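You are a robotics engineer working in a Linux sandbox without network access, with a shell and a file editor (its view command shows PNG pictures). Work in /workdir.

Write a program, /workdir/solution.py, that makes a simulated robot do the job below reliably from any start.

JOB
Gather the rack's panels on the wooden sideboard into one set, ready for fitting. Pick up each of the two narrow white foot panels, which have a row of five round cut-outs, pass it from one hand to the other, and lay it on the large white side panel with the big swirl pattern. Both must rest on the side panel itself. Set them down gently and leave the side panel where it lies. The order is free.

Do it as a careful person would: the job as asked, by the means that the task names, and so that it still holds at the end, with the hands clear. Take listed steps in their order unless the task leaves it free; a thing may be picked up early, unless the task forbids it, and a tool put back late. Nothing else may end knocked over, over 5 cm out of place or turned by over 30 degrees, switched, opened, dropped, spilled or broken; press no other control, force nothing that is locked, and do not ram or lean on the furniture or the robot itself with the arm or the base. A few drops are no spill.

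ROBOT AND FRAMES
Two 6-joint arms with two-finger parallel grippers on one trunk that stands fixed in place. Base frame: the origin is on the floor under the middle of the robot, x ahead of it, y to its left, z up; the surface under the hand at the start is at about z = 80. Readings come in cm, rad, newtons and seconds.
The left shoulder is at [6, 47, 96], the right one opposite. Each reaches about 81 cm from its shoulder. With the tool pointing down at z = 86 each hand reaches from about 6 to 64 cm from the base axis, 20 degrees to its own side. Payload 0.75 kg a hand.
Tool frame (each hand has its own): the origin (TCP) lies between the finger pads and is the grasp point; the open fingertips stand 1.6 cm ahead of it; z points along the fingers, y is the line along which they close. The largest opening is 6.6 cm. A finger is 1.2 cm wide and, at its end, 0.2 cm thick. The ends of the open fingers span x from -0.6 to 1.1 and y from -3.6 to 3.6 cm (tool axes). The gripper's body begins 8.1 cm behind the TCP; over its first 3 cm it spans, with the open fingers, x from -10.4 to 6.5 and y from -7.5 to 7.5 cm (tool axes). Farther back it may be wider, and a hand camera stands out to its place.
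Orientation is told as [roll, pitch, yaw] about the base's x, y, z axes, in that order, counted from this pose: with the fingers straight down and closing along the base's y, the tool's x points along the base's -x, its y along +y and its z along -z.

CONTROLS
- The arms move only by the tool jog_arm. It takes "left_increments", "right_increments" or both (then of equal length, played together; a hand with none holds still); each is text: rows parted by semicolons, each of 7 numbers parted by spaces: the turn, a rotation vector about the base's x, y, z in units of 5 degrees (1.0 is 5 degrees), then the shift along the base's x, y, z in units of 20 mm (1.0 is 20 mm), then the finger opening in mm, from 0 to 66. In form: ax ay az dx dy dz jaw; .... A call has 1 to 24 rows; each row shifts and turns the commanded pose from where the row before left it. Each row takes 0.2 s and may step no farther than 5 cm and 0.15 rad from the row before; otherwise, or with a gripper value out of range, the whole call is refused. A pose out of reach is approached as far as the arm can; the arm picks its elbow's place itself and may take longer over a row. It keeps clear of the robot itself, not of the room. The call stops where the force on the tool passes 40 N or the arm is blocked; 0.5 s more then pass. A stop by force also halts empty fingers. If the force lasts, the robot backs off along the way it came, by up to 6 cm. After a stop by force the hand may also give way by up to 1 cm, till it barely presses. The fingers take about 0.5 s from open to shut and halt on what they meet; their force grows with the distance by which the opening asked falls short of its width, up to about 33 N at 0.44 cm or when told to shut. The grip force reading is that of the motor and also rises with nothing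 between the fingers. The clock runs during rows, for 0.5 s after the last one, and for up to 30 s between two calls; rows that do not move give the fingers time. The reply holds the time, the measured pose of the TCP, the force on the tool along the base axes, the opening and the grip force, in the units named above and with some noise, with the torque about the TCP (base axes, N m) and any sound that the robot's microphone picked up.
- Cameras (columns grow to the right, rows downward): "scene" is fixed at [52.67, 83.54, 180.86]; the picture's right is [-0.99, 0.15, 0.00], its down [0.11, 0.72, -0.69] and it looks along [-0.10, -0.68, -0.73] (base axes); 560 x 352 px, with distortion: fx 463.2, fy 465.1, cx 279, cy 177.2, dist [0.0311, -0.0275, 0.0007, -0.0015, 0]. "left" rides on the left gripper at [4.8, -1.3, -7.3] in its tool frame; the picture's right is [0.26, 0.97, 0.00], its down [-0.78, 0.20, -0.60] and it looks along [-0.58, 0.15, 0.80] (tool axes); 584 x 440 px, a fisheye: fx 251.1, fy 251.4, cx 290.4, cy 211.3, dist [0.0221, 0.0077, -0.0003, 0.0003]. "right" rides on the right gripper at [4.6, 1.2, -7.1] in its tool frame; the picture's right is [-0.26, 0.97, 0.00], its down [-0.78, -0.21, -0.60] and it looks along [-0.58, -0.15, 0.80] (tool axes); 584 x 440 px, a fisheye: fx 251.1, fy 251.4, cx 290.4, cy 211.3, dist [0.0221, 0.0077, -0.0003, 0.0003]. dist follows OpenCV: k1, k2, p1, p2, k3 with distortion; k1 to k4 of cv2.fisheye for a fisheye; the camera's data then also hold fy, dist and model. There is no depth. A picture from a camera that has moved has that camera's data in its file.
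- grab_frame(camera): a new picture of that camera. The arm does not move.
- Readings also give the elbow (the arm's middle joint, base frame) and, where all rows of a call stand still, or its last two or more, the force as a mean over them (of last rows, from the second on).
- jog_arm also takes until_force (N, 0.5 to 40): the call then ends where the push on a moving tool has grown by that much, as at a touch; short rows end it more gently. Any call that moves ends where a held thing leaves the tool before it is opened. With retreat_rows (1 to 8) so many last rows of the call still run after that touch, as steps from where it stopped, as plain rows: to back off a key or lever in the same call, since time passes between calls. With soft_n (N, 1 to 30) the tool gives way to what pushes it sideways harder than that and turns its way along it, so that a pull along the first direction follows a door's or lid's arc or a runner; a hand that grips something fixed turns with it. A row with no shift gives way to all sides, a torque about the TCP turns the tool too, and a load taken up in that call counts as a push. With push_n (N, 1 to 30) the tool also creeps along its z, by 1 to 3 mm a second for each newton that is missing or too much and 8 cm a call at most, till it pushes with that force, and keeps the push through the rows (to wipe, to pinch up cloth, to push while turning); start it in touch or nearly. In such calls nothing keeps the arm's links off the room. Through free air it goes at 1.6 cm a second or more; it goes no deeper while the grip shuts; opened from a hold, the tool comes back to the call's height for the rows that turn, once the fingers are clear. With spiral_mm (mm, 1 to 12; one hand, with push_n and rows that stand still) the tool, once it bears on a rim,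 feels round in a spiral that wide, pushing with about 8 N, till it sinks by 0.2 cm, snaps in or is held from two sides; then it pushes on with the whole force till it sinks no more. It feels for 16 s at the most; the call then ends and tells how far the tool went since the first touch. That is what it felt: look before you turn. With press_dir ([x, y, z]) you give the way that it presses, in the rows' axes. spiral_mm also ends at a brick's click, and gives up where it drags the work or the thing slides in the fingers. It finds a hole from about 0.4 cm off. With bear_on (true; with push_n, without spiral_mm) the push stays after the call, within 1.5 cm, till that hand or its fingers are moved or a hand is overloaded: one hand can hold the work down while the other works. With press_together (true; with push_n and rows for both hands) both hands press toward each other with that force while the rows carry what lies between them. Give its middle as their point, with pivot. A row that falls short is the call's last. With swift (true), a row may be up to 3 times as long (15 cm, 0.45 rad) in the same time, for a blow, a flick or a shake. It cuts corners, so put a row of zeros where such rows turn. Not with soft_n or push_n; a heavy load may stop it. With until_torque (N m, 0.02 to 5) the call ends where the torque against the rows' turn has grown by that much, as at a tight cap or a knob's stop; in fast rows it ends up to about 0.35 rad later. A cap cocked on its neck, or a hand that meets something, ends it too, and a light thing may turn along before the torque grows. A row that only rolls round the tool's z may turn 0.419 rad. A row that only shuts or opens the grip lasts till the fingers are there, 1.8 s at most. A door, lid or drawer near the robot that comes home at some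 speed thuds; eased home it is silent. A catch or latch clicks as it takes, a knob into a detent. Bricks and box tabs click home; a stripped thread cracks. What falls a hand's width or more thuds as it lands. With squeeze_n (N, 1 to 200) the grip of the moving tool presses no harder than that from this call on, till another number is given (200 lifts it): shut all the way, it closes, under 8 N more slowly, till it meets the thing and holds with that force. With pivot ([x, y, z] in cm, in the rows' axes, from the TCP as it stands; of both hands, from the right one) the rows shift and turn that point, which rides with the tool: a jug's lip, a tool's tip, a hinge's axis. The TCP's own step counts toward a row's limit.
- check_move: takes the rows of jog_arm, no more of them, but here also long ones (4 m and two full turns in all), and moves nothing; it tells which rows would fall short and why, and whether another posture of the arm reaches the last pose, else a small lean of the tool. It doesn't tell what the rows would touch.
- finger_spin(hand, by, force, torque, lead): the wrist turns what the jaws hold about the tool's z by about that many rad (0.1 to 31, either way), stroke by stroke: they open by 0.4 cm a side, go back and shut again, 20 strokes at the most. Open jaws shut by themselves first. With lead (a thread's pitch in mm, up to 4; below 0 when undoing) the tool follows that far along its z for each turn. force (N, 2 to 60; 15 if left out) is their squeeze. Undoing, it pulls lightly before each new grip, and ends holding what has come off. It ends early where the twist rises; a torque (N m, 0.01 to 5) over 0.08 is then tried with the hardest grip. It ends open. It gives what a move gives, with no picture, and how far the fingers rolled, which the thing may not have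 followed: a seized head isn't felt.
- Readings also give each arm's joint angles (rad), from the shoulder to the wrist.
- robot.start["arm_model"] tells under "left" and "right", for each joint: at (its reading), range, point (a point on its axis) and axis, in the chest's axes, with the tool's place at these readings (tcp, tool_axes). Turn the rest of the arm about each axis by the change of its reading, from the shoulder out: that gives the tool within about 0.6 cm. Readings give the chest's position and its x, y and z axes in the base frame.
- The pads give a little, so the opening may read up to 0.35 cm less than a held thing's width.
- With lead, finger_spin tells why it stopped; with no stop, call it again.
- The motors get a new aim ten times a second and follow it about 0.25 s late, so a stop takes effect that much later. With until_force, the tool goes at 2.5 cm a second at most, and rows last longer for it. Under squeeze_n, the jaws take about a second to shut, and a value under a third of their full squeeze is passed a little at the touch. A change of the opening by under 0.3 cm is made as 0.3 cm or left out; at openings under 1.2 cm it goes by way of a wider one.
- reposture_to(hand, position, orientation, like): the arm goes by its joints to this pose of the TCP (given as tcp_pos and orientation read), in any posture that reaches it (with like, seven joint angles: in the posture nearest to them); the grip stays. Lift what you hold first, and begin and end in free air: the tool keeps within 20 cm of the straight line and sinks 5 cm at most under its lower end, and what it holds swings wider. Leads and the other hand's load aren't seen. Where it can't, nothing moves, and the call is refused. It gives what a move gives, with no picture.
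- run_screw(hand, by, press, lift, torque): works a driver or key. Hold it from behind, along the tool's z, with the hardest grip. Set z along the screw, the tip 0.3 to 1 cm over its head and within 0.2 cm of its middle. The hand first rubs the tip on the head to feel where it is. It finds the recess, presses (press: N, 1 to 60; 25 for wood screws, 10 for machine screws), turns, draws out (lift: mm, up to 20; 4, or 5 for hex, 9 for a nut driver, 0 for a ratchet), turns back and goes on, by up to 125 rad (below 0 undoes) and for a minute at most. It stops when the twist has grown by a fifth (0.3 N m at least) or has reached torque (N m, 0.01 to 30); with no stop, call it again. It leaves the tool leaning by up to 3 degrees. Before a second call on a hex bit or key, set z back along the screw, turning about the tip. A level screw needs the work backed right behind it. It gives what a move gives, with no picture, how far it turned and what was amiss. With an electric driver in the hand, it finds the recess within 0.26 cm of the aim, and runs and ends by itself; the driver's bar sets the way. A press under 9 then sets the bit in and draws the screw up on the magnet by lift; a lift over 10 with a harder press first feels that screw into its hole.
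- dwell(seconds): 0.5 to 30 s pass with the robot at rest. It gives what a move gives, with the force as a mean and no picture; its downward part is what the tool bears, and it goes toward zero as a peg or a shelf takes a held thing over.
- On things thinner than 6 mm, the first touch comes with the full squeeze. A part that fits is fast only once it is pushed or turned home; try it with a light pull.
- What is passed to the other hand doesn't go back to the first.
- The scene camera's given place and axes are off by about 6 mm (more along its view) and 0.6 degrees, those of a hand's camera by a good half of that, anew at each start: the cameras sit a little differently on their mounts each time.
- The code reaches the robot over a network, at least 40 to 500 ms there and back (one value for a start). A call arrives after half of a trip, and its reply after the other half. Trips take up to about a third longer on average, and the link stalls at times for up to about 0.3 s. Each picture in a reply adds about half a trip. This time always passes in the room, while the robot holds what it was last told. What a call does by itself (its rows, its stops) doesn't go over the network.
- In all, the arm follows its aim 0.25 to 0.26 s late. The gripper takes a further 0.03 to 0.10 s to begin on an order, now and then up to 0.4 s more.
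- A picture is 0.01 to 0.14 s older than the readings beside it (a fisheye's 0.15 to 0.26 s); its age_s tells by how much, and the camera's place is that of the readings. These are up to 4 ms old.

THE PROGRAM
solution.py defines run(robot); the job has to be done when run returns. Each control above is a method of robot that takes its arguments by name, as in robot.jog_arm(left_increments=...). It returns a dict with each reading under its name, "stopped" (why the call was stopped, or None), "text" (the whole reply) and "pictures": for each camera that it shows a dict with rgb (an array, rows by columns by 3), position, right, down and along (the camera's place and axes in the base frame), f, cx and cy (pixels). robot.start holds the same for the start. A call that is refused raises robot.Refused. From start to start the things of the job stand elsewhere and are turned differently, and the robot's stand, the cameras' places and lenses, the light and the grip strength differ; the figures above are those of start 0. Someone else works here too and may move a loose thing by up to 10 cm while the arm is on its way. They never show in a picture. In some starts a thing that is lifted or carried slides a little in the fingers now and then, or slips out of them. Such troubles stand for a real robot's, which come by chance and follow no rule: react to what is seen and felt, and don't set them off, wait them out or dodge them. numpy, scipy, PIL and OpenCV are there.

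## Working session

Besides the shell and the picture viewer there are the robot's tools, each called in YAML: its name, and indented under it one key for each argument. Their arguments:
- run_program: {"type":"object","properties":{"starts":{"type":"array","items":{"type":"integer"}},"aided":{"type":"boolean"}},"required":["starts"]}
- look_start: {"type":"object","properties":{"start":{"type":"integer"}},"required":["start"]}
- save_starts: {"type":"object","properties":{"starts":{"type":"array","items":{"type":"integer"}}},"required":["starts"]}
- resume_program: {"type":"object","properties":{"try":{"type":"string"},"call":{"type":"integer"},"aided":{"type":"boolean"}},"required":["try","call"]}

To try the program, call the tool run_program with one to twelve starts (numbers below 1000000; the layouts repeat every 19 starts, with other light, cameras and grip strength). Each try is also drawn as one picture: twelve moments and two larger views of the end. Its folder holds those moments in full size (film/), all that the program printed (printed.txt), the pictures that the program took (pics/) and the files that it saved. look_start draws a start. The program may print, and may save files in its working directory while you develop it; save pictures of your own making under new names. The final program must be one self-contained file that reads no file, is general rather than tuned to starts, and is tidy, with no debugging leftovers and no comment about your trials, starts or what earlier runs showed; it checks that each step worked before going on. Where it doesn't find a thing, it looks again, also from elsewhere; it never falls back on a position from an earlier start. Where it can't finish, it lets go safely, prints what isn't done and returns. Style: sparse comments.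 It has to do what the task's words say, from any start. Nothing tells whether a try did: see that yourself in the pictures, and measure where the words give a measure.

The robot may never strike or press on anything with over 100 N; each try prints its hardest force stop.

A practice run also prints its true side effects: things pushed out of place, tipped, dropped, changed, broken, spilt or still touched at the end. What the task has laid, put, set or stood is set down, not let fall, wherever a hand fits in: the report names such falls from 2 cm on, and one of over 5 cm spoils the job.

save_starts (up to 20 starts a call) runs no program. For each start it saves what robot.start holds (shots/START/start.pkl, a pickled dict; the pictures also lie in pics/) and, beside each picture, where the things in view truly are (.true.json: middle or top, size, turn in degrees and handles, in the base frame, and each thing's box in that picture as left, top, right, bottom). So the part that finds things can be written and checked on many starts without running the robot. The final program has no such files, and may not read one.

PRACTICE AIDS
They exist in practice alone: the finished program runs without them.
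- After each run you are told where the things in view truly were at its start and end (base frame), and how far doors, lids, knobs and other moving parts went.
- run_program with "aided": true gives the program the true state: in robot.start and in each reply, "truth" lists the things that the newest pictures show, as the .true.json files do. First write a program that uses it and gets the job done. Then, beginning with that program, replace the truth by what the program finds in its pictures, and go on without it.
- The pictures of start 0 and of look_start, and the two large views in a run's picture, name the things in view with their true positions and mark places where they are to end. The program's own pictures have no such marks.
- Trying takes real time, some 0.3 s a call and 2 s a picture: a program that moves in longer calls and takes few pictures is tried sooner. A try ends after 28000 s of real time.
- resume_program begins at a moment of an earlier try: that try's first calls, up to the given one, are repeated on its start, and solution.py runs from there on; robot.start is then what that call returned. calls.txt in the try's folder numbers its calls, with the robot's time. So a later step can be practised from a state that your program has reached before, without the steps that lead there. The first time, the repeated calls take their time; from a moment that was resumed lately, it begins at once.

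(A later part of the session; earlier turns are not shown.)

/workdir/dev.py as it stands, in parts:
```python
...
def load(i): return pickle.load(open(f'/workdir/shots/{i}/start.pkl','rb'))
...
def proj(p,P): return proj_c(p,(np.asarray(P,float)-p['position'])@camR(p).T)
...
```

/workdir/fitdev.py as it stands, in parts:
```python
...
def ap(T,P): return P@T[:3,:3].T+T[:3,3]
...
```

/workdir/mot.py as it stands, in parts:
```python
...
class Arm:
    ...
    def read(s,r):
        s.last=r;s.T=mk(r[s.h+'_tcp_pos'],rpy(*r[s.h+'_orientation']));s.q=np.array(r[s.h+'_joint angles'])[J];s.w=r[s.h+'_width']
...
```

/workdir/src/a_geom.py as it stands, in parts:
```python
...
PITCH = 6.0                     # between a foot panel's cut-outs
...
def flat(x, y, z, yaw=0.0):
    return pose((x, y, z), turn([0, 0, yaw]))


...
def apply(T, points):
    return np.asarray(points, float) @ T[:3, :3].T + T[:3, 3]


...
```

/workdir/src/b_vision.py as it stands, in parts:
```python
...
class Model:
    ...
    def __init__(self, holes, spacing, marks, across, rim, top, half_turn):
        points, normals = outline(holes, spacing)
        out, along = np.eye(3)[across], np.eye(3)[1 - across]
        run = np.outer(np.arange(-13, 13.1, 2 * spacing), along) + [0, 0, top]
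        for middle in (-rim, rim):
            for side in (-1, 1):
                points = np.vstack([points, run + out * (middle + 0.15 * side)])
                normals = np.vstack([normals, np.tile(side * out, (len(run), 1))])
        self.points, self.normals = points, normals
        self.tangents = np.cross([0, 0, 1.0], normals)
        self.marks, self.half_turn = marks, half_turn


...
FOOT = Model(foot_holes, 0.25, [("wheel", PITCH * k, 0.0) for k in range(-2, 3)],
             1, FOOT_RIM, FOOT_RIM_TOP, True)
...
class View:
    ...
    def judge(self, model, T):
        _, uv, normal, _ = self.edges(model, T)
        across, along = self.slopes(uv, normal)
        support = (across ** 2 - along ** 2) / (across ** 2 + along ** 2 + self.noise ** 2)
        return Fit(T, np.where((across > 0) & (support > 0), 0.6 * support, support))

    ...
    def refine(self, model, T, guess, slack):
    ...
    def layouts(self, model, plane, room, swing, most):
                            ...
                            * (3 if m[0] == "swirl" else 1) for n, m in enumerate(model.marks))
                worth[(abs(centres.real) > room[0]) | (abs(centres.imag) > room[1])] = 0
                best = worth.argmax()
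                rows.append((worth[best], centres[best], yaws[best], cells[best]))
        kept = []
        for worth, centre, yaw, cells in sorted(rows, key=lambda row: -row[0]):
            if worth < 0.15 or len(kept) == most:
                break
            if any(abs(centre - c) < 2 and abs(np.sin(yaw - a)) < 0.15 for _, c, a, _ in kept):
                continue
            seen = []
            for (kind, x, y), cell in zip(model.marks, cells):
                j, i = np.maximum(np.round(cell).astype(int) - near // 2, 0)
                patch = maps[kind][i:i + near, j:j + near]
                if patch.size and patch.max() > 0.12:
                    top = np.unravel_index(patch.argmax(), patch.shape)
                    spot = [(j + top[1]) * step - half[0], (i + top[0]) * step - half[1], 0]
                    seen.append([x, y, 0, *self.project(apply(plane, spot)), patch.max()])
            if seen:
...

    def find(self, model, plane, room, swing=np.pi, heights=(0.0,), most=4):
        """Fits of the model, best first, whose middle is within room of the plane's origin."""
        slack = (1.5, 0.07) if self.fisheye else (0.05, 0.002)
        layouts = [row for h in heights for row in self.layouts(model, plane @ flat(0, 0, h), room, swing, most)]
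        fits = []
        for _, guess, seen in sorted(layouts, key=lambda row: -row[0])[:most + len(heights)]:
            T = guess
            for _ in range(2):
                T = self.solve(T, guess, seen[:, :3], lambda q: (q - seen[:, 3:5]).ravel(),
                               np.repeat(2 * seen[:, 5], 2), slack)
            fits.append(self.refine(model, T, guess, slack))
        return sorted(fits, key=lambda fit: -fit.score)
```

```bash
cd /workdir && python3 - <<'EOF'
s=open('src/b_vision.py').read()
s=s.replace("""            if any(abs(centre - c) < 2 and abs(np.sin(yaw - a)) < 0.15 for _, c, a, _ in kept):
                continue
""","""            apart = [((centre - c) * np.exp(-1j * a), np.sin(yaw - a)) for _, c, a, _ in kept]
            if any(abs(d.real) < model.repeat and abs(d.imag) < 2 and abs(a) < 0.15 for d, a in apart):
                continue
""")
s=s.replace("self.marks, self.half_turn = marks, half_turn","self.marks, self.half_turn = marks, half_turn\n        self.repeat = 20 if half_turn else 2")
s=s.replace("""        slack = (1.5, 0.07) if self.fisheye else (0.05, 0.002)""","""        slack = (1.5, 0.07) if self.fisheye else (0.4, 0.006)""")
s=s.replace("""            fits.append(self.refine(model, T, guess, slack))
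""","""            fit = self.refine(model, T, guess, slack)
            if model is FOOT:
                fit = self.best_shift(fit, plane, room, slack)
            fits.append(fit)
""")
s=s.replace("""    def find(self, model""","""    def best_shift(self, fit, plane, room, slack):
        \"\"\"A row of cut-outs also fits when it is off by whole cut-outs: take the best of these.\"\"\"
        poses = [fit.T @ flat(PITCH * k, 0, 0) for k in (-3, -2, -1, 1, 2, 3)]
        poses = [T for T in poses if np.all(abs(apply(inv(plane), T[:3, 3])[:2]) < room)]
        other = max((self.judge(FOOT, T) for T in poses), key=lambda f: f.score, default=None)
        if other is None or other.score < 0.6 * fit.score:
            return fit
        return max(fit, self.refine(FOOT, other.T, other.T, slack), key=lambda f: f.score)

    def find(self, model""")
open('src/b_vision.py','w').write(s)
EOF
cat src/a_geom.py src/b_vision.py > vis.py; python3 tmp/t1.py $(seq 0 18) | sed 's/  */ /g'
cat > tmp/fing.py <<'EOF'
import sys; sys.path.insert(0,'/workdir')
from fitdev import *
log,_=pickle.load(open('runs/003_start0/log.pkl','rb'))
bias=np.array([-0.17,-0.1,0.72])
def pts(q,w,s):
    N=np.array([q[0],0,1.6]);F=np.array([q[1],0,1.6+q[6]])
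    t=np.linspace(0.15,1,14)[:,None]
    L=[N+[0,q[7],0]+t*[q[2],q[3],-2.0],F+t*[q[4],q[5],-2.5],N+np.linspace(.25,.75,5)[:,None]*(F-N)]
    return [l*[1,s,1]+[0,s*w/2,0] for l in L]
q=np.array([0.5,-0.5,0.45,1.1,-0.5,0,0,0.05])
def uvs(z,i,s,k):
    p=log[i];return proj(p,ap(p['tool'],pts(z[:8],p['w'],s)[k]+z[8:]))
z=np.r_[q,bias]
for reach in (9,5,3,2):
    tg=[]
    for i in (0,1,2):
        g=gaussian_filter(log[i]['rgb'].max(2).astype(float),0.7)
        for s in(-1,1):
            for k in range(3):
                if i==2 and s==-1 and k>0: continue
                uv=uvs(z,i,s,k);d=uv[-1]-uv[0];n=np.array([d[1],-d[0]])/np.linalg.norm(d)
                o=np.arange(-reach,reach,0.1);pr=map_coordinates(np.minimum(g,115),(uv[:,None]+o[:,None]*n).transpose(2,0,1)[::-1],order=1)
                tg.append((i,s,k,n,uv+o[np.abs(np.gradient(gaussian_filter(pr,(0,4)),axis=1)).argmax(1)][:,None]*n))
    def res(z): return np.r_[np.concatenate([(uvs(z,i,s,k)-t)@n for i,s,k,n,t in tg]),100*(z[0]+z[1]),100*z[6],2*z[7]]
    r=least_squares(res,z,loss='soft_l1',f_scale=0.5);z=r.x;print(z.round(3),np.median(abs(r.fun)))
EOF
python3 -W ignore tmp/fing.py
```

```text
1099 1303
0 s 0.6s n2.5 f[578 q0.75 n1056 [ 0.7 -1.3 -0.1] y0 t0] f[267 q0.46 n1014 [ 1.6 -1.5 0. ] y0 t0] s[546 q0.62 n1303 [ 0.9 -1. -0.1] y-1 t0]
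0 l 0.8s n2.6 f[289 q0.58 n767 [-0.4 -0.4 -2.3] y-1 t1]
0 r 0.9s n2.7 s[406 q0.80 n677 [ 1. -0.4 -2. ] y2 t2]
1 s 0.5s n3.6 f[324 q0.50 n1099 [ 1.6 -0.4 0.1] y0 t0] s[350 q0.47 n1303 [ 1.8 -0.3 -0. ] y-1 t0]
1 l 0.7s n1.5 s!![15 q0.23 n469 [-1. 16.8 -1.6] y-38 t0] s!![3 q0.21 n473 [-3.4 20.7 1.4] y18 t1]
1 r 0.9s n2.9 f[339 q0.67 n729 [-0.2 1.1 -1.2] y1 t1] f[20 q0.23 n683 [-2.3 2.2 1.4] y5 t2]
2 s 0.5s n1.8 f[257 q0.68 n532 [-0.6 0.4 -0. ] y0 t0] f[154 q0.39 n798 [-0.4 -0.4 -0. ] y-0 t0] s[457 q0.55 n1303 [-0.4 0.3 -0.1] y-1 t0]
2 l 0.8s n3.2 f[280 q0.65 n628 [1.7 0.2 2.2] y1 t4] s[618 q0.81 n1016 [2.4 0.5 1. ] y-0 t4]
2 r 0.8s n3.4 s[317 q0.73 n595 [ 1. -0.3 -1.1] y-1 t0] s!![38 q0.31 n351 [ 4.2 15. 0.8] y85 t3]
3 s 0.5s n3.5 f[241 q0.42 n1099 [ 0.3 -1.9 0. ] y0 t0] f[3 q0.20 n993 [ 0.8 -2.5 0. ] y1 t0] s[223 q0.37 n1303 [ 0.4 -2. 0. ] y-0 t0]
3 l 0.6s n1.6 
3 r 0.8s n3.3 f[228 q0.75 n417 [2.5 1.2 2.1] y-0 t3] s[127 q0.37 n762 [3.1 0.9 1.9] y3 t1] s!![50 q0.26 n815 [ 5.9 1. -1. ] y-1 t2]
4 s 0.5s n2.1 f[437 q0.60 n1099 [-0.7 1. -0. ] y0 t0] f[178 q0.36 n1099 [-0.8 1.2 -0. ] y0 t0] s[337 q0.46 n1303 [-0.6 1.5 -0.1] y-0 t0]
4 l 1.0s n3.4 f[188 q0.59 n482 [ 0.6 -0.3 0.9] y-1 t1] f!![21 q0.22 n863 [ 7.4 -5.2 -0.1] y83 t1] f!![7 q0.22 n423 [16.8 11. 1.2] y65 t2] s[504 q0.80 n842 [ 0.6 0.3 -0.2] y-2 t1]
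4 r 0.8s n2.3 f[206 q0.76 n367 [ 0.9 -0.2 1.4] y2 t1] f!![19 q0.23 n662 [ -7.6 -28.3 -1.1] y88 t1] f!![8 q0.21 n667 [ -9.8 -26.3 2.9] y-90 t1]
5 s 0.6s n1.7 f[478 q0.65 n1062 [ 0. 1.1 -0.1] y0 t0] f[160 q0.40 n804 [0.2 1.5 0. ] y0 t0] s[370 q0.53 n1137 [ 0.1 1.8 -0.1] y-1 t0]
5 l 0.9s n2.4 f[619 q0.77 n1090 [-0. -2.2 -0.4] y-2 t1] f!![3 q0.21 n358 [ 12.7 -26.2 1.9] y-51 t2] s[342 q0.78 n588 [-0.8 -2. 0.2] y-2 t2]
5 r 1.1s n3.7 f[638 q0.83 n1018 [-0.1 -0. -0.5] y-4 t2] f!![15 q0.22 n806 [-11.7 3.1 -0.9] y2 t1] s[299 q0.70 n595 [ 2.2 -0. 0.3] y-5 t1]
6 s 0.5s n2.2 f[499 q0.68 n1039 [-0.4 0.3 -0.2] y1 t0] f[216 q0.40 n1099 [-0.5 0.2 -0.1] y1 t0] s[407 q0.51 n1303 [-0.5 0.7 -0.2] y-1 t0]
6 l 1.0s n2.9 f[679 q0.82 n1093 [ 0.6 -1.3 -0. ] y-2 t1] s[513 q0.84 n804 [-0.2 -1.3 0.4] y-3 t2]
6 r 0.9s n3.8 f[540 q0.73 n1029 [ 0.9 0.8 -1.3] y0 t1] f!![35 q0.26 n604 [ -2.8 -20.1 1.4] y-85 t0]
7 s 0.5s n3.9 f[459 q0.66 n1004 [-2. -0.2 -0.1] y0 t0] f[164 q0.37 n989 [-2.5 -1.2 -0. ] y0 t0] s[479 q0.57 n1303 [-2.2 -0.7 -0.1] y-1 t0]
7 l 0.7s n2.3 f[420 q0.71 n822 [-1.3 1.3 -0.7] y3 t1] s[503 q0.78 n864 [ 0.1 0.4 -0.4] y2 t2]
7 r 0.6s n2.6 f[361 q0.82 n583 [-0.8 -2. 0.1] y-3 t2] s[418 q0.81 n690 [ 1.2 -1.3 -1.3] y-3 t1]
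8 s 0.4s n1.7 f[540 q0.69 n1099 [-0.1 0.5 -0.1] y0 t0] f[324 q0.50 n1099 [-0.4 0.9 -0. ] y0 t0] s[466 q0.62 n1108 [-0.3 1.2 -0.1] y-0 t0]
8 l 0.6s n1.8 
8 r 0.6s n2.6 f[319 q0.61 n788 [-0.2 -3.3 -0.5] y-4 t3] s[273 q0.62 n653 [ 1.9 -2. -0.7] y-4 t0]
9 s 0.5s n2.3 f[574 q0.72 n1097 [-0.7 -0.2 -0.1] y-0 t0] f[60 q0.29 n692 [-1.3 -0.5 0. ] y-1 t0] s[479 q0.57 n1303 [-0.8 -0.8 -0.1] y-1 t0]
9 l 0.6s n3.5 f[296 q0.66 n645 [ 1.9 0.3 -0.6] y-5 t1] f!![24 q0.23 n868 [ -3.3 -31.2 -2.6] y85 t3] s[412 q0.75 n750 [-0.3 -0.8 -1.1] y-5 t1]
9 r 0.8s n2.6 f[510 q0.81 n840 [-0.1 -0.5 0.5] y-1 t1] s[282 q0.81 n465 [ 0.8 -0.3 -0.7] y-1 t1]
10 s 0.4s n2.2 f[554 q0.70 n1099 [ 0. -0.7 -0.1] y-1 t0] f[230 q0.41 n1099 [ 0.3 -1.2 -0.1] y-0 t0] s[328 q0.50 n1092 [ 0.2 -0.4 -0.1] y-1 t0]
10 l 0.7s n2.6 f[261 q0.64 n596 [ 0.2 -2.2 -1. ] y-0 t3] s[548 q0.83 n877 [-0.1 -1.5 -0.7] y-2 t3]
10 r 0.8s n2.7 f[257 q0.79 n433 [ 1. 0.1 -1. ] y1 t0] f!![19 q0.24 n455 [ 7.4 0.6 -2.3] y11 t2] s[296 q0.72 n566 [ 0.6 1.5 -0.8] y-0 t1]
11 s 0.5s n1.7 f[535 q0.69 n1099 [-0.5 -1.4 -0.2] y-0 t0] s[424 q0.60 n1064 [-0.6 -0.9 -0.2] y-1 t0]
11 l 0.8s n2.9 f[490 q0.68 n1023 [ 0.1 -0.7 -1. ] y2 t1] s[437 q0.74 n811 [ 1.1 -0.5 -0.9] y1 t1]
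11 r 0.7s n2.0 f[353 q0.68 n730 [-0.5 -0. 0.1] y0 t1] s[373 q0.76 n670 [-0.5 0.9 0.7] y-1 t1]
12 s 0.5s n1.8 f[327 q0.50 n1099 [ 2.1 -1.9 0. ] y-1 t0] f[146 q0.33 n1099 [ 2.6 -2.3 -0. ] y-0 t0] s[384 q0.50 n1303 [ 2.1 -1.6 -0. ] y-1 t0]
12 l 0.6s n2.6 f!![86 q0.50 n285 [-12.3 -3. -0.8] y-0 t2] f!![73 q0.48 n267 [-13.3 -0.1 0.9] y-3 t0] f!![27 q0.30 n279 [-18.9 2.9 1.1] y-16 t1]
12 r 0.9s n2.7 f[318 q0.66 n699 [ 1. 1. -0.7] y3 t0] f!![43 q0.33 n331 [ -2.2 -10.8 -1.7] y15 t1] f!![41 q0.27 n602 [-2.3 -3.9 -1.3] y-6 t1] s[288 q0.72 n552 [-0.8 1.8 -0.8] y2 t1]
13 s 0.6s n3.2 f[613 q0.78 n1067 [-0.7 -0.7 -0.1] y0 t0] f[161 q0.44 n668 [-1.2 -1.1 0. ] y0 t0] s[563 q0.63 n1303 [-0.7 -0.5 -0.1] y-1 t0]
13 l 0.9s n2.9 f[413 q0.76 n732 [-2.4 -0.9 -1.3] y2 t3] f!![26 q0.24 n653 [ -3.8 -30.8 -0.4] y-73 t1] s[474 q0.79 n809 [-1.2 -0.6 0.1] y2 t5]
13 r 0.8s n2.2 f[552 q0.85 n849 [ 0. -0.3 1. ] y2 t1] s[323 q0.81 n529 [-0.9 0.9 0.7] y2 t0]
14 s 0.5s n2.1 f[590 q0.75 n1068 [ 0.2 -0.1 -0. ] y-0 t0] f[166 q0.43 n712 [-0.1 0.8 -0. ] y0 t0] s[551 q0.62 n1303 [ 0.1 0.3 -0.2] y-1 t0]
14 l 0.7s n3.5 f[379 q0.62 n906 [-1.8 -1.1 -2.3] y2 t2] s[497 q0.73 n939 [-0.6 -0.8 -1.6] y1 t4]
14 r 0.8s n2.8 f[546 q0.70 n1099 [ 0.3 0.4 -0.1] y2 t1] s[267 q0.66 n578 [-0.3 0.6 -1. ] y0 t0]
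15 s 0.5s n1.8 f[658 q0.80 n1099 [ 0.1 -0.7 -0.2] y1 t0] f[184 q0.37 n1085 [-0.7 -1.1 -0.1] y0 t0] s[464 q0.56 n1303 [-0.4 -0.3 -0.2] y-0 t0]
15 l 0.7s n2.7 f[314 q0.57 n860 [ 0.5 -0.9 -2.2] y-2 t1] f!![7 q0.21 n871 [ 5.9 -3.3 -2.1] y-8 t1] s[327 q0.70 n652 [-0. -0.8 -2. ] y-2 t2]
15 r 0.7s n2.5 f[226 q0.54 n663 [ 1.7 0.4 -1.4] y3 t1] f[210 q0.52 n658 [-0.2 1.7 0.6] y1 t2]
16 s 0.5s n4.2 f[473 q0.78 n812 [ 0.3 -0.2 0.2] y0 t0] f[350 q0.52 n1087 [-0.3 0.2 0. ] y1 t0] s[392 q0.68 n813 [ 0.1 0.6 -0.1] y0 t0]
16 l 0.8s n2.9 f[554 q0.76 n994 [0.7 0.2 0.8] y-2 t1] s[502 q0.80 n843 [ 0.2 0.5 -0.2] y-2 t1]
16 r 0.8s n2.3 f[661 q0.80 n1098 [-0.9 0.1 -0.5] y-0 t2] s[539 q0.75 n974 [-0.6 1.1 0.5] y-1 t3]
17 s 0.5s n3.0 f[409 q0.57 n1099 [-1.8 0.5 0.2] y-0 t0] s[416 q0.52 n1303 [-1.6 2.1 0.1] y-0 t0]
17 l 0.8s n2.8 f[377 q0.76 n677 [ 0. 2. -0.4] y2 t2] s[454 q0.77 n797 [ 1. 1.3 -1.2] y1 t1]
17 r 0.7s n3.0 f[245 q0.89 n354 [ 0.2 0.1 -0.5] y2 t1] s[284 q0.69 n578 [-0.4 1.2 -1. ] y1 t1]
18 s 0.5s n3.1 f[463 q0.62 n1099 [-1.2 2. -0.1] y0 t0] f[190 q0.39 n1015 [-1.8 1.9 0. ] y1 t0] s[382 q0.52 n1205 [-1.7 1.7 -0.1] y-0 t0]
18 l 0.9s n2.8 f[725 q0.86 n1099 [-0.4 -0.1 -0.6] y2 t2] f!![11 q0.21 n1058 [-10.1 31.3 -1.1] y-69 t4] s[628 q0.84 n981 [ 0.1 -0.6 -0.1] y0 t3]
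18 r 0.8s n3.6 f!![18 q0.22 n909 [-11.5 29.5 3.4] y-67 t1] s[444 q0.83 n707 [ 0.9 1.2 -0.1] y5 t3]
[ 0.493 -0.493  0.357  0.962 -0.894  0.229  0.     0.212 -0.198 -0.087
  0.804] 0.23814976029747933
[ 0.491 -0.491  0.369  0.956 -0.981  0.274  0.     0.189 -0.196 -0.088
  0.802] 0.2330417224157509
[ 0.492 -0.492  0.368  0.96  -0.971  0.271  0.     0.185 -0.195 -0.088
  0.801] 0.21889543842165854
[ 0.496 -0.496  0.362  0.97  -0.962  0.27   0.     0.177 -0.194 -0.089
  0.799] 0.22818194817092968
```

```bash
cd /workdir && ls -la . src tmp runs && cat src/a_geom.py && cat src/b_vision.py
```

```text
.:
total 68
drwxr-xr-x  9 agent agent  4096 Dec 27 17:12 .
drwxr-xr-x 22 root  root   4096 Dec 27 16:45 ..
drwxr-xr-x  2 agent agent  4096 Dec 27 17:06 __pycache__
-rw-r--r--  1 agent agent  2128 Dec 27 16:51 dev.py
-rw-r--r--  1 agent agent  2482 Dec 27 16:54 fitdev.py
-rw-r--r--  1 agent agent  2736 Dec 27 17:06 mot.py
drwxr-xr-x  2 agent agent  4096 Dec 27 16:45 pics
drwxr-xr-x  5 agent agent  4096 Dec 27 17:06 runs
drwxr-xr-x 21 agent agent  4096 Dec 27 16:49 shots
-rw-r--r--  1 agent agent  1664 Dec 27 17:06 solution.py
drwxr-xr-x  2 agent agent  4096 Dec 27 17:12 src
drwxr-xr-x  3 agent agent  4096 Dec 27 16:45 start0
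drwxr-xr-x  2 agent agent  4096 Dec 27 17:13 tmp
-rw-r--r--  1 agent agent 16079 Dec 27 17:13 vis.py

runs:
total 20
drwxr-xr-x 5 agent agent 4096 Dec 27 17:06 .
drwxr-xr-x 9 agent agent 4096 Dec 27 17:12 ..
drwxr-xr-x 4 agent agent 4096 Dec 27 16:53 002_start0
drwxr-xr-x 4 agent agent 4096 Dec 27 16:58 003_start0
drwxr-xr-x 4 agent agent 4096 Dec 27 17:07 004_start0

src:
total 28
drwxr-xr-x 2 agent agent  4096 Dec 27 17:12 .
drwxr-xr-x 9 agent agent  4096 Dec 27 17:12 ..
-rw-r--r-- 1 agent agent  1753 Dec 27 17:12 a_geom.py
-rw-r--r-- 1 agent agent 14326 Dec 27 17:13 b_vision.py

tmp:
total 12336
drwxr-xr-x 2 agent agent    4096 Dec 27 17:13 .
drwxr-xr-x 9 agent agent    4096 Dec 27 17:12 ..
-rw-r--r-- 1 agent agent    1904 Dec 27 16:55 Ts.pkl
-rw-r--r-- 1 agent agent 1522369 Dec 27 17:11 a.png
-rw-r--r-- 1 agent agent 1041002 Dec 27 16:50 b.png
-rw-r--r-- 1 agent agent 2177512 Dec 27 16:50 c.png
-rw-r--r-- 1 agent agent    1356 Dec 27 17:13 fing.py
-rw-r--r-- 1 agent agent    3271 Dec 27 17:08 fs.py
-rw-r--r-- 1 agent agent    1125 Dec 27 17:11 lamp.py
-rw-r--r-- 1 agent agent 3330039 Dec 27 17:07 m0.png
-rw-r--r-- 1 agent agent 2373797 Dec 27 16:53 m1.png
-rw-r--r-- 1 agent agent 1829132 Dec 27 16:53 m2.png
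-rw-r--r-- 1 agent agent  316425 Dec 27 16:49 m3.png
-rw-r--r-- 1 agent agent    1260 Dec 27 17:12 t1.py
"""Pass both foot panels from hand to hand and lay them across the rims of the side panel.

Lengths are in cm. Poses are 4 x 4 matrices. A panel's frame lies in the middle of its floor,
z up; x runs along a foot panel, and from rim to rim on the side panel.
"""
import cv2
import numpy as np
from numpy.linalg import inv, norm
from scipy.ndimage import map_coordinates
from scipy.spatial.transform import Rotation

TABLE_Z = 80.0
FLOOR = 0.25                    # a panel's floor above what it lies on
FOOT_RIM, FOOT_RIM_TOP = 3.65, 1.0
SIDE_RIM, SIDE_RIM_TOP = 11.55, 1.95
PITCH = 6.0                     # between a foot panel's cut-outs
TIP = 1.6                       # fingertips ahead of the TCP
DOWN = np.diag([-1.0, 1.0, -1.0])


def pose(position=(0, 0, 0), axes=np.eye(3)):
    T = np.eye(4)
    T[:3, :3], T[:3, 3] = axes, position
    return T


def turn(vector):
    return Rotation.from_rotvec(vector).as_matrix()


def turn_of(axes):
    return Rotation.from_matrix(axes).as_rotvec()


def flat(x, y, z, yaw=0.0):
    return pose((x, y, z), turn([0, 0, yaw]))


def shifted(T, by):
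    return pose(T[:3, 3] + by, T[:3, :3])


def apply(T, points):
    return np.asarray(points, float) @ T[:3, :3].T + T[:3, 3]


def yaw_of(T):
    return np.arctan2(T[1, 0], T[0, 0])


def tilt_of(T):
    return np.arccos(np.clip(T[2, 2], -1, 1))


def gap(A, B):
    return norm(A[:2, 3] - B[:2, 3])


def facing(T, direction):
    """The same panel pose, turned end for end if need be to point along the direction."""
    return T if T[:3, 0] @ direction >= 0 else T @ flat(0, 0, 0, np.pi)


def blend(A, B, share):
    axes = turn(share * turn_of(B[:3, :3] @ A[:3, :3].T)) @ A[:3, :3]
    return pose(A[:3, 3] + share * (B[:3, 3] - A[:3, 3]), axes)


# ---------------------------------------------------------------- panel models

def wheel(x, y, wide=1.0, tall=1.0):
    """Depth inside the holes of one round cut-out; negative on the plastic."""
    r = np.hypot(x / wide, y / tall)
    rings = np.minimum(2.535 - r, np.maximum(r - 1.52, 1.04 - r))
    return np.minimum(rings, np.minimum(abs(x), abs(y)) - 0.22)


def swirl(x, y):
    r = np.hypot(x, y)
    phase = (np.arctan2(y, x) + 0.0835 * r + np.pi / 16 - 0.01) % (np.pi / 8) - np.pi / 16
    arms = abs(phase) * r / np.hypot(1, 0.0835 * r) - 0.35
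    return np.minimum(np.minimum(9.0 - r, np.maximum(r - 6.5, 5.63 - r)), arms)


def foot_holes(x, y):
    return wheel(x - PITCH * np.clip(np.round(x / PITCH), -2, 2), y)


def side_holes(x, y):
    return np.maximum.reduce([swirl(x, y), wheel(abs(x) - 7.25, y - 10.6),
                              wheel(abs(x) - 7.25, y + 10.65, 1.25, 0.8)])


def outline(holes, spacing):
    """Points on the holes' edges, with normals that point into the holes."""
    axis = np.arange(-15, 15, 0.025)
    contours, _ = cv2.findContours((holes(*np.meshgrid(axis, axis)) > 0).astype(np.uint8),
                                   cv2.RETR_LIST, cv2.CHAIN_APPROX_NONE)
    x, y = axis[np.vstack(contours)[::int(spacing / 0.028), 0]].T
    e = 0.08
    slope = np.c_[holes(x + e, y) - holes(x - e, y), holes(x, y + e) - holes(x, y - e), 0 * x] / (2 * e)
    size = norm(slope, axis=1)
    smooth = size > 0.78
    normals = slope[smooth] / size[smooth, None]
    points = np.c_[x, y, 0 * x][smooth] - normals * holes(x, y)[smooth, None]
    return points, normals


class Model:
    """A panel as edge points, and as round marks (kind, x, y) by which it is first found."""

    def __init__(self, holes, spacing, marks, across, rim, top, half_turn):
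        points, normals = outline(holes, spacing)
        out, along = np.eye(3)[across], np.eye(3)[1 - across]
        run = np.outer(np.arange(-13, 13.1, 2 * spacing), along) + [0, 0, top]
        for middle in (-rim, rim):
            for side in (-1, 1):
                points = np.vstack([points, run + out * (middle + 0.15 * side)])
                normals = np.vstack([normals, np.tile(side * out, (len(run), 1))])
        self.points, self.normals = points, normals
        self.tangents = np.cross([0, 0, 1.0], normals)
        self.marks, self.half_turn = marks, half_turn
        self.repeat = 20 if half_turn else 2


MARKS = {"wheel": outline(wheel, 0.1), "swirl": outline(swirl, 0.2)}
FOOT = Model(foot_holes, 0.25, [("wheel", PITCH * k, 0.0) for k in range(-2, 3)],
             1, FOOT_RIM, FOOT_RIM_TOP, True)
SIDE = Model(side_holes, 0.4, [("swirl", 0.0, 0.0), ("wheel", -7.25, 10.6), ("wheel", 7.25, 10.6)],
             0, SIDE_RIM, SIDE_RIM_TOP, False)


def mark_kernel(kind, step):
    """A mark's edge directions, as doubled angles, averaged over all its turns."""
    points, normals = MARKS[kind]
    radius = norm(points, axis=1)
    slant = np.exp(2j * (np.arctan2(normals[:, 1], normals[:, 0]) - np.arctan2(points[:, 1], points[:, 0])))
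    radii = np.arange(0.5, radius.max() + 0.5, 0.05)
    profile = np.exp(-0.5 * ((radii[:, None] - radius) / 0.13) ** 2) @ slant / radii
    half = int(radii[-1] / step)
    x, y = np.meshgrid(*[np.arange(-half, half + 1) * step] * 2)
    kernel = np.interp(np.hypot(x, y), radii, profile, left=0, right=0) * np.exp(2j * np.arctan2(y, x))
    return kernel / abs(kernel).sum()


# ---------------------------------------------------------------- pictures

def camera_pose(picture):
    return pose(picture["position"], np.array([picture["right"], picture["down"], picture["along"]]).T)


def sample(image, uv):
    return map_coordinates(image, [uv[..., 1], uv[..., 0]], order=1, mode="constant")


class Fit:
    """A panel's pose in a picture: score sums the edges' support, quality is its mean."""

    def __init__(self, T, support):
        self.T, self.count = T, len(support)
        self.score = float(np.sum(support - 0.2))
        self.quality = float(np.mean(support)) if len(support) else 0.0


class View:
    def __init__(self, picture, offset=(0, 0, 0)):
        self.picture = picture
        self.camera = shifted(camera_pose(picture), offset)
        self.fisheye = picture["model"] == "fisheye"
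        rgb = cv2.GaussianBlur(np.asarray(picture["rgb"], np.float32), (0, 0), 0.8 if self.fisheye else 0.5)
        self.bright, white = rgb.max(2), rgb.min(2)
        level = np.percentile(white, 92)
        robot = (self.bright < 0.42 * level) & (self.bright - white < 0.22 * self.bright + 3)
        robot = cv2.morphologyEx(robot.astype(np.uint8), cv2.MORPH_OPEN, np.ones((5, 5)))
        self.clear = (cv2.dilate(robot, np.ones((7, 7))) == 0).astype(np.float32)
        self.gy, self.gx = np.gradient(white)
        self.noise = max(0.008 * level, 2.0 * np.median(np.hypot(self.gx, self.gy)[self.clear > 0]))

    def project(self, points):
        p, k = self.picture, self.picture["dist"]
        x, y, z = np.moveaxis((points - self.camera[:3, 3]) @ self.camera[:3, :3], -1, 0)
        r = np.hypot(x, y) + 1e-9
        angle = np.arctan2(r, z)
        if self.fisheye:
            a2 = np.minimum(angle, 1.5) ** 2
            scale = angle * (1 + a2 * (k[0] + a2 * (k[1] + a2 * (k[2] + a2 * k[3])))) / r
            u, v = x * scale, y * scale
        else:
            t = np.tan(np.minimum(angle, 0.95))
            x, y, t2 = x * t / r, y * t / r, t * t
            scale = 1 + t2 * (k[0] + t2 * (k[1] + t2 * k[4]))
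            u = x * scale + 2 * k[2] * x * y + k[3] * (t2 + 2 * x * x)
            v = y * scale + 2 * k[3] * x * y + k[2] * (t2 + 2 * y * y)
        return np.stack([p["f"] * u + p["cx"], p["fy"] * v + p["cy"]], -1)

    def edges(self, model, T):
        """The model's edge points that show: index, pixel, normal in the picture, pixels per cm."""
        uv = self.project(apply(T, model.points))
        along = self.project(apply(T, model.points + 0.05 * model.tangents)) - uv
        out = (self.project(apply(T, model.points + 0.05 * model.normals)) - uv) / 0.05
        normal = along[:, ::-1] * [1, -1] / (norm(along, axis=1, keepdims=True) + 1e-9)
        zoom = np.sum(normal * out, 1)
        shown = np.flatnonzero((sample(self.clear, uv) > 0.9) & (abs(zoom) > 1.2))
        return shown, uv[shown], (normal * np.sign(zoom)[:, None])[shown], abs(zoom[shown])

    def slopes(self, uv, normal):
        gx, gy = sample(self.gx, uv), sample(self.gy, uv)
        return gx * normal[..., 0] + gy * normal[..., 1], gy * normal[..., 0] - gx * normal[..., 1]

    def judge(self, model, T):
        _, uv, normal, _ = self.edges(model, T)
        across, along = self.slopes(uv, normal)
        support = (across ** 2 - along ** 2) / (across ** 2 + along ** 2 + self.noise ** 2)
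        return Fit(T, np.where((across > 0) & (support > 0), 0.6 * support, support))

    def solve(self, T, guess, points, residual, weight, slack):
        """One Gauss-Newton step, held to the guess by the slack in height and tilt."""
        pivot = pose(points.mean(0))

        def moved(x):
            return T @ pivot @ pose(x[3:], turn(x[:3])) @ inv(pivot)

        def errors(x):
            M = moved(x)
            off = inv(guess @ pivot) @ M @ pivot
            held = np.r_[turn_of(off[:3, :3]) / [slack[1], slack[1], 0.3], off[:3, 3] / [5, 5, slack[0]]]
            return np.r_[weight * residual(self.project(apply(M, points))), held]

        now = errors(np.zeros(6))
        jacobian = np.stack([(errors(1e-4 * e) - now) / 1e-4 for e in np.eye(6)], 1)
        return moved(-np.linalg.lstsq(jacobian, now, rcond=None)[0])

    def refine(self, model, T, guess, slack):
        for reach in (0.45, 0.35, 0.28, 0.22, 0.16, 0.12, 0.1):
            shown, uv, normal, zoom = self.edges(model, T)
            if len(shown) < 40:
                break
            spread = np.maximum(reach * zoom, 1.0)
            offsets = np.linspace(-1.5, 1.5, 19) * spread[:, None]
            across, along = self.slopes(uv[:, None] + offsets[..., None] * normal[:, None], normal[:, None])
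            size = np.maximum(abs(across) - 0.7 * abs(along), 0)
            left, middle, right = size[:, :-2], size[:, 1:-1], size[:, 2:]
            merit = middle / (middle + 2 * self.noise) * ((middle >= left) & (middle > right))
            merit *= np.where(across[:, 1:-1] < 0, 1, 0.55) * np.exp(-0.5 * np.linspace(-4 / 3, 4 / 3, 17) ** 2)
            best = np.arange(len(shown)), merit.argmax(1)
            bend = np.maximum(2 * middle[best] - left[best] - right[best], 1e-6)
            found = offsets[:, 1:-1][best] + np.clip(0.5 * (right[best] - left[best]) / bend, -1, 1) * spread / 6
            target = uv + found[:, None] * normal
            weight = 0.3 * merit[best] / np.sqrt(1 + (2 * found / spread) ** 2)
            T = self.solve(T, guess, model.points[shown], lambda q: np.sum((q - target) * normal, 1), weight, slack)
        return self.judge(model, T)

    def mark_maps(self, kinds, plane, half, step):
        """How well each kind of mark fits at each cell of a grid on the plane."""
        x, y = np.meshgrid(*[np.arange(-h, h, step) for h in half])
        uv = self.project(apply(plane, np.stack([x, y, 0 * x], -1))).astype(np.float32)
        gx, gy = (cv2.remap(g * self.clear, uv, None, cv2.INTER_LINEAR) for g in (self.gx, self.gy))
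        dy, dx = np.gradient(uv, axis=(0, 1))
        slope = gx * dx[..., 0] + gy * dx[..., 1] + 1j * (gx * dy[..., 0] + gy * dy[..., 1])
        power = gx ** 2 + gy ** 2
        field = slope ** 2 / (abs(slope) ** 2 + 1e-9) * power / (power + self.noise ** 2)
        maps = {}
        for kind in kinds:
            kernel = mark_kernel(kind, step)
            maps[kind] = sum(cv2.filter2D(np.float32(part(field)), -1, np.float32(part(kernel)),
                                          borderType=cv2.BORDER_CONSTANT) for part in (np.real, np.imag))
        return maps

    def layouts(self, model, plane, room, swing, most):
        """The likeliest placings of the model's marks about the plane's origin, as (worth, pose, pixels)."""
        distance = norm(plane[:3, 3] - self.camera[:3, 3])
        step = float(np.clip(distance / self.picture["f"], 0.08, 0.18))
        spots = np.array([m[1:] for m in model.marks])
        half = np.add(room, [15.5, 3.5 + 12 * np.sin(min(swing, 1.6))] if model is FOOT else 16.5)
        maps = self.mark_maps({m[0] for m in model.marks}, plane, half, step)
        near = 2 * int(0.55 / step) + 1
        spread = {kind: cv2.dilate(m, np.ones((near, near))) for kind, m in maps.items()}
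        swing = min(swing, np.pi / 2 if model.half_turn else np.pi)
        yaws, scales = (a.ravel() for a in np.meshgrid(np.arange(-swing, swing, 0.035), [0.92, 0.96, 1, 1.04, 1.08]))
        arms = (spots @ [1, 1j]) * (scales * np.exp(1j * yaws))[:, None]
        rows = []
        for k, (kind, _, _) in enumerate(model.marks):
            peaks = np.argwhere((maps[kind] == spread[kind]) & (maps[kind] > 0.1))
            for i, j in peaks[np.argsort(-maps[kind][tuple(peaks.T)])[:25]]:
                centres = (j * step - half[0]) + 1j * (i * step - half[1]) - arms[:, k]
                at = centres[:, None] + arms
                cells = np.stack([at.real + half[0], at.imag + half[1]], -1) / step
                worth = sum((sample(spread[m[0]], cells[:, n]) + 0.3 * sample(maps[m[0]], cells[:, n]))
                            * (3 if m[0] == "swirl" else 1) for n, m in enumerate(model.marks))
                worth[(abs(centres.real) > room[0]) | (abs(centres.imag) > room[1])] = 0
                best = worth.argmax()
                rows.append((worth[best], centres[best], yaws[best], cells[best]))
        kept = []
        for worth, centre, yaw, cells in sorted(rows, key=lambda row: -row[0]):
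            if worth < 0.15 or len(kept) == most:
                break
            apart = [((centre - c) * np.exp(-1j * a), np.sin(yaw - a)) for _, c, a, _ in kept]
            if any(abs(d.real) < model.repeat and abs(d.imag) < 2 and abs(a) < 0.15 for d, a in apart):
                continue
            seen = []
            for (kind, x, y), cell in zip(model.marks, cells):
                j, i = np.maximum(np.round(cell).astype(int) - near // 2, 0)
                patch = maps[kind][i:i + near, j:j + near]
                if patch.size and patch.max() > 0.12:
                    top = np.unravel_index(patch.argmax(), patch.shape)
                    spot = [(j + top[1]) * step - half[0], (i + top[0]) * step - half[1], 0]
                    seen.append([x, y, 0, *self.project(apply(plane, spot)), patch.max()])
            if seen:
                kept.append((worth, centre, yaw, np.array(seen)))
        return [(worth, plane @ flat(c.real, c.imag, 0, yaw), seen) for worth, c, yaw, seen in kept]

    def best_shift(self, fit, plane, room, slack):
        """A row of cut-outs also fits when it is off by whole cut-outs: take the best of these."""
        poses = [fit.T @ flat(PITCH * k, 0, 0) for k in (-3, -2, -1, 1, 2, 3)]
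        poses = [T for T in poses if np.all(abs(apply(inv(plane), T[:3, 3])[:2]) < room)]
        other = max((self.judge(FOOT, T) for T in poses), key=lambda f: f.score, default=None)
        if other is None or other.score < 0.6 * fit.score:
            return fit
        return max(fit, self.refine(FOOT, other.T, other.T, slack), key=lambda f: f.score)

    def find(self, model, plane, room, swing=np.pi, heights=(0.0,), most=4):
        """Fits of the model, best first, whose middle is within room of the plane's origin."""
        slack = (1.5, 0.07) if self.fisheye else (0.4, 0.006)
        layouts = [row for h in heights for row in self.layouts(model, plane @ flat(0, 0, h), room, swing, most)]
        fits = []
        for _, guess, seen in sorted(layouts, key=lambda row: -row[0])[:most + len(heights)]:
            T = guess
            for _ in range(2):
                T = self.solve(T, guess, seen[:, :3], lambda q: (q - seen[:, 3:5]).ravel(),
                               np.repeat(2 * seen[:, 5], 2), slack)
            fit = self.refine(model, T, guess, slack)
            if model is FOOT:
                fit = self.best_shift(fit, plane, room, slack)
            fits.append(fit)
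        return sorted(fits, key=lambda fit: -fit.score)
```

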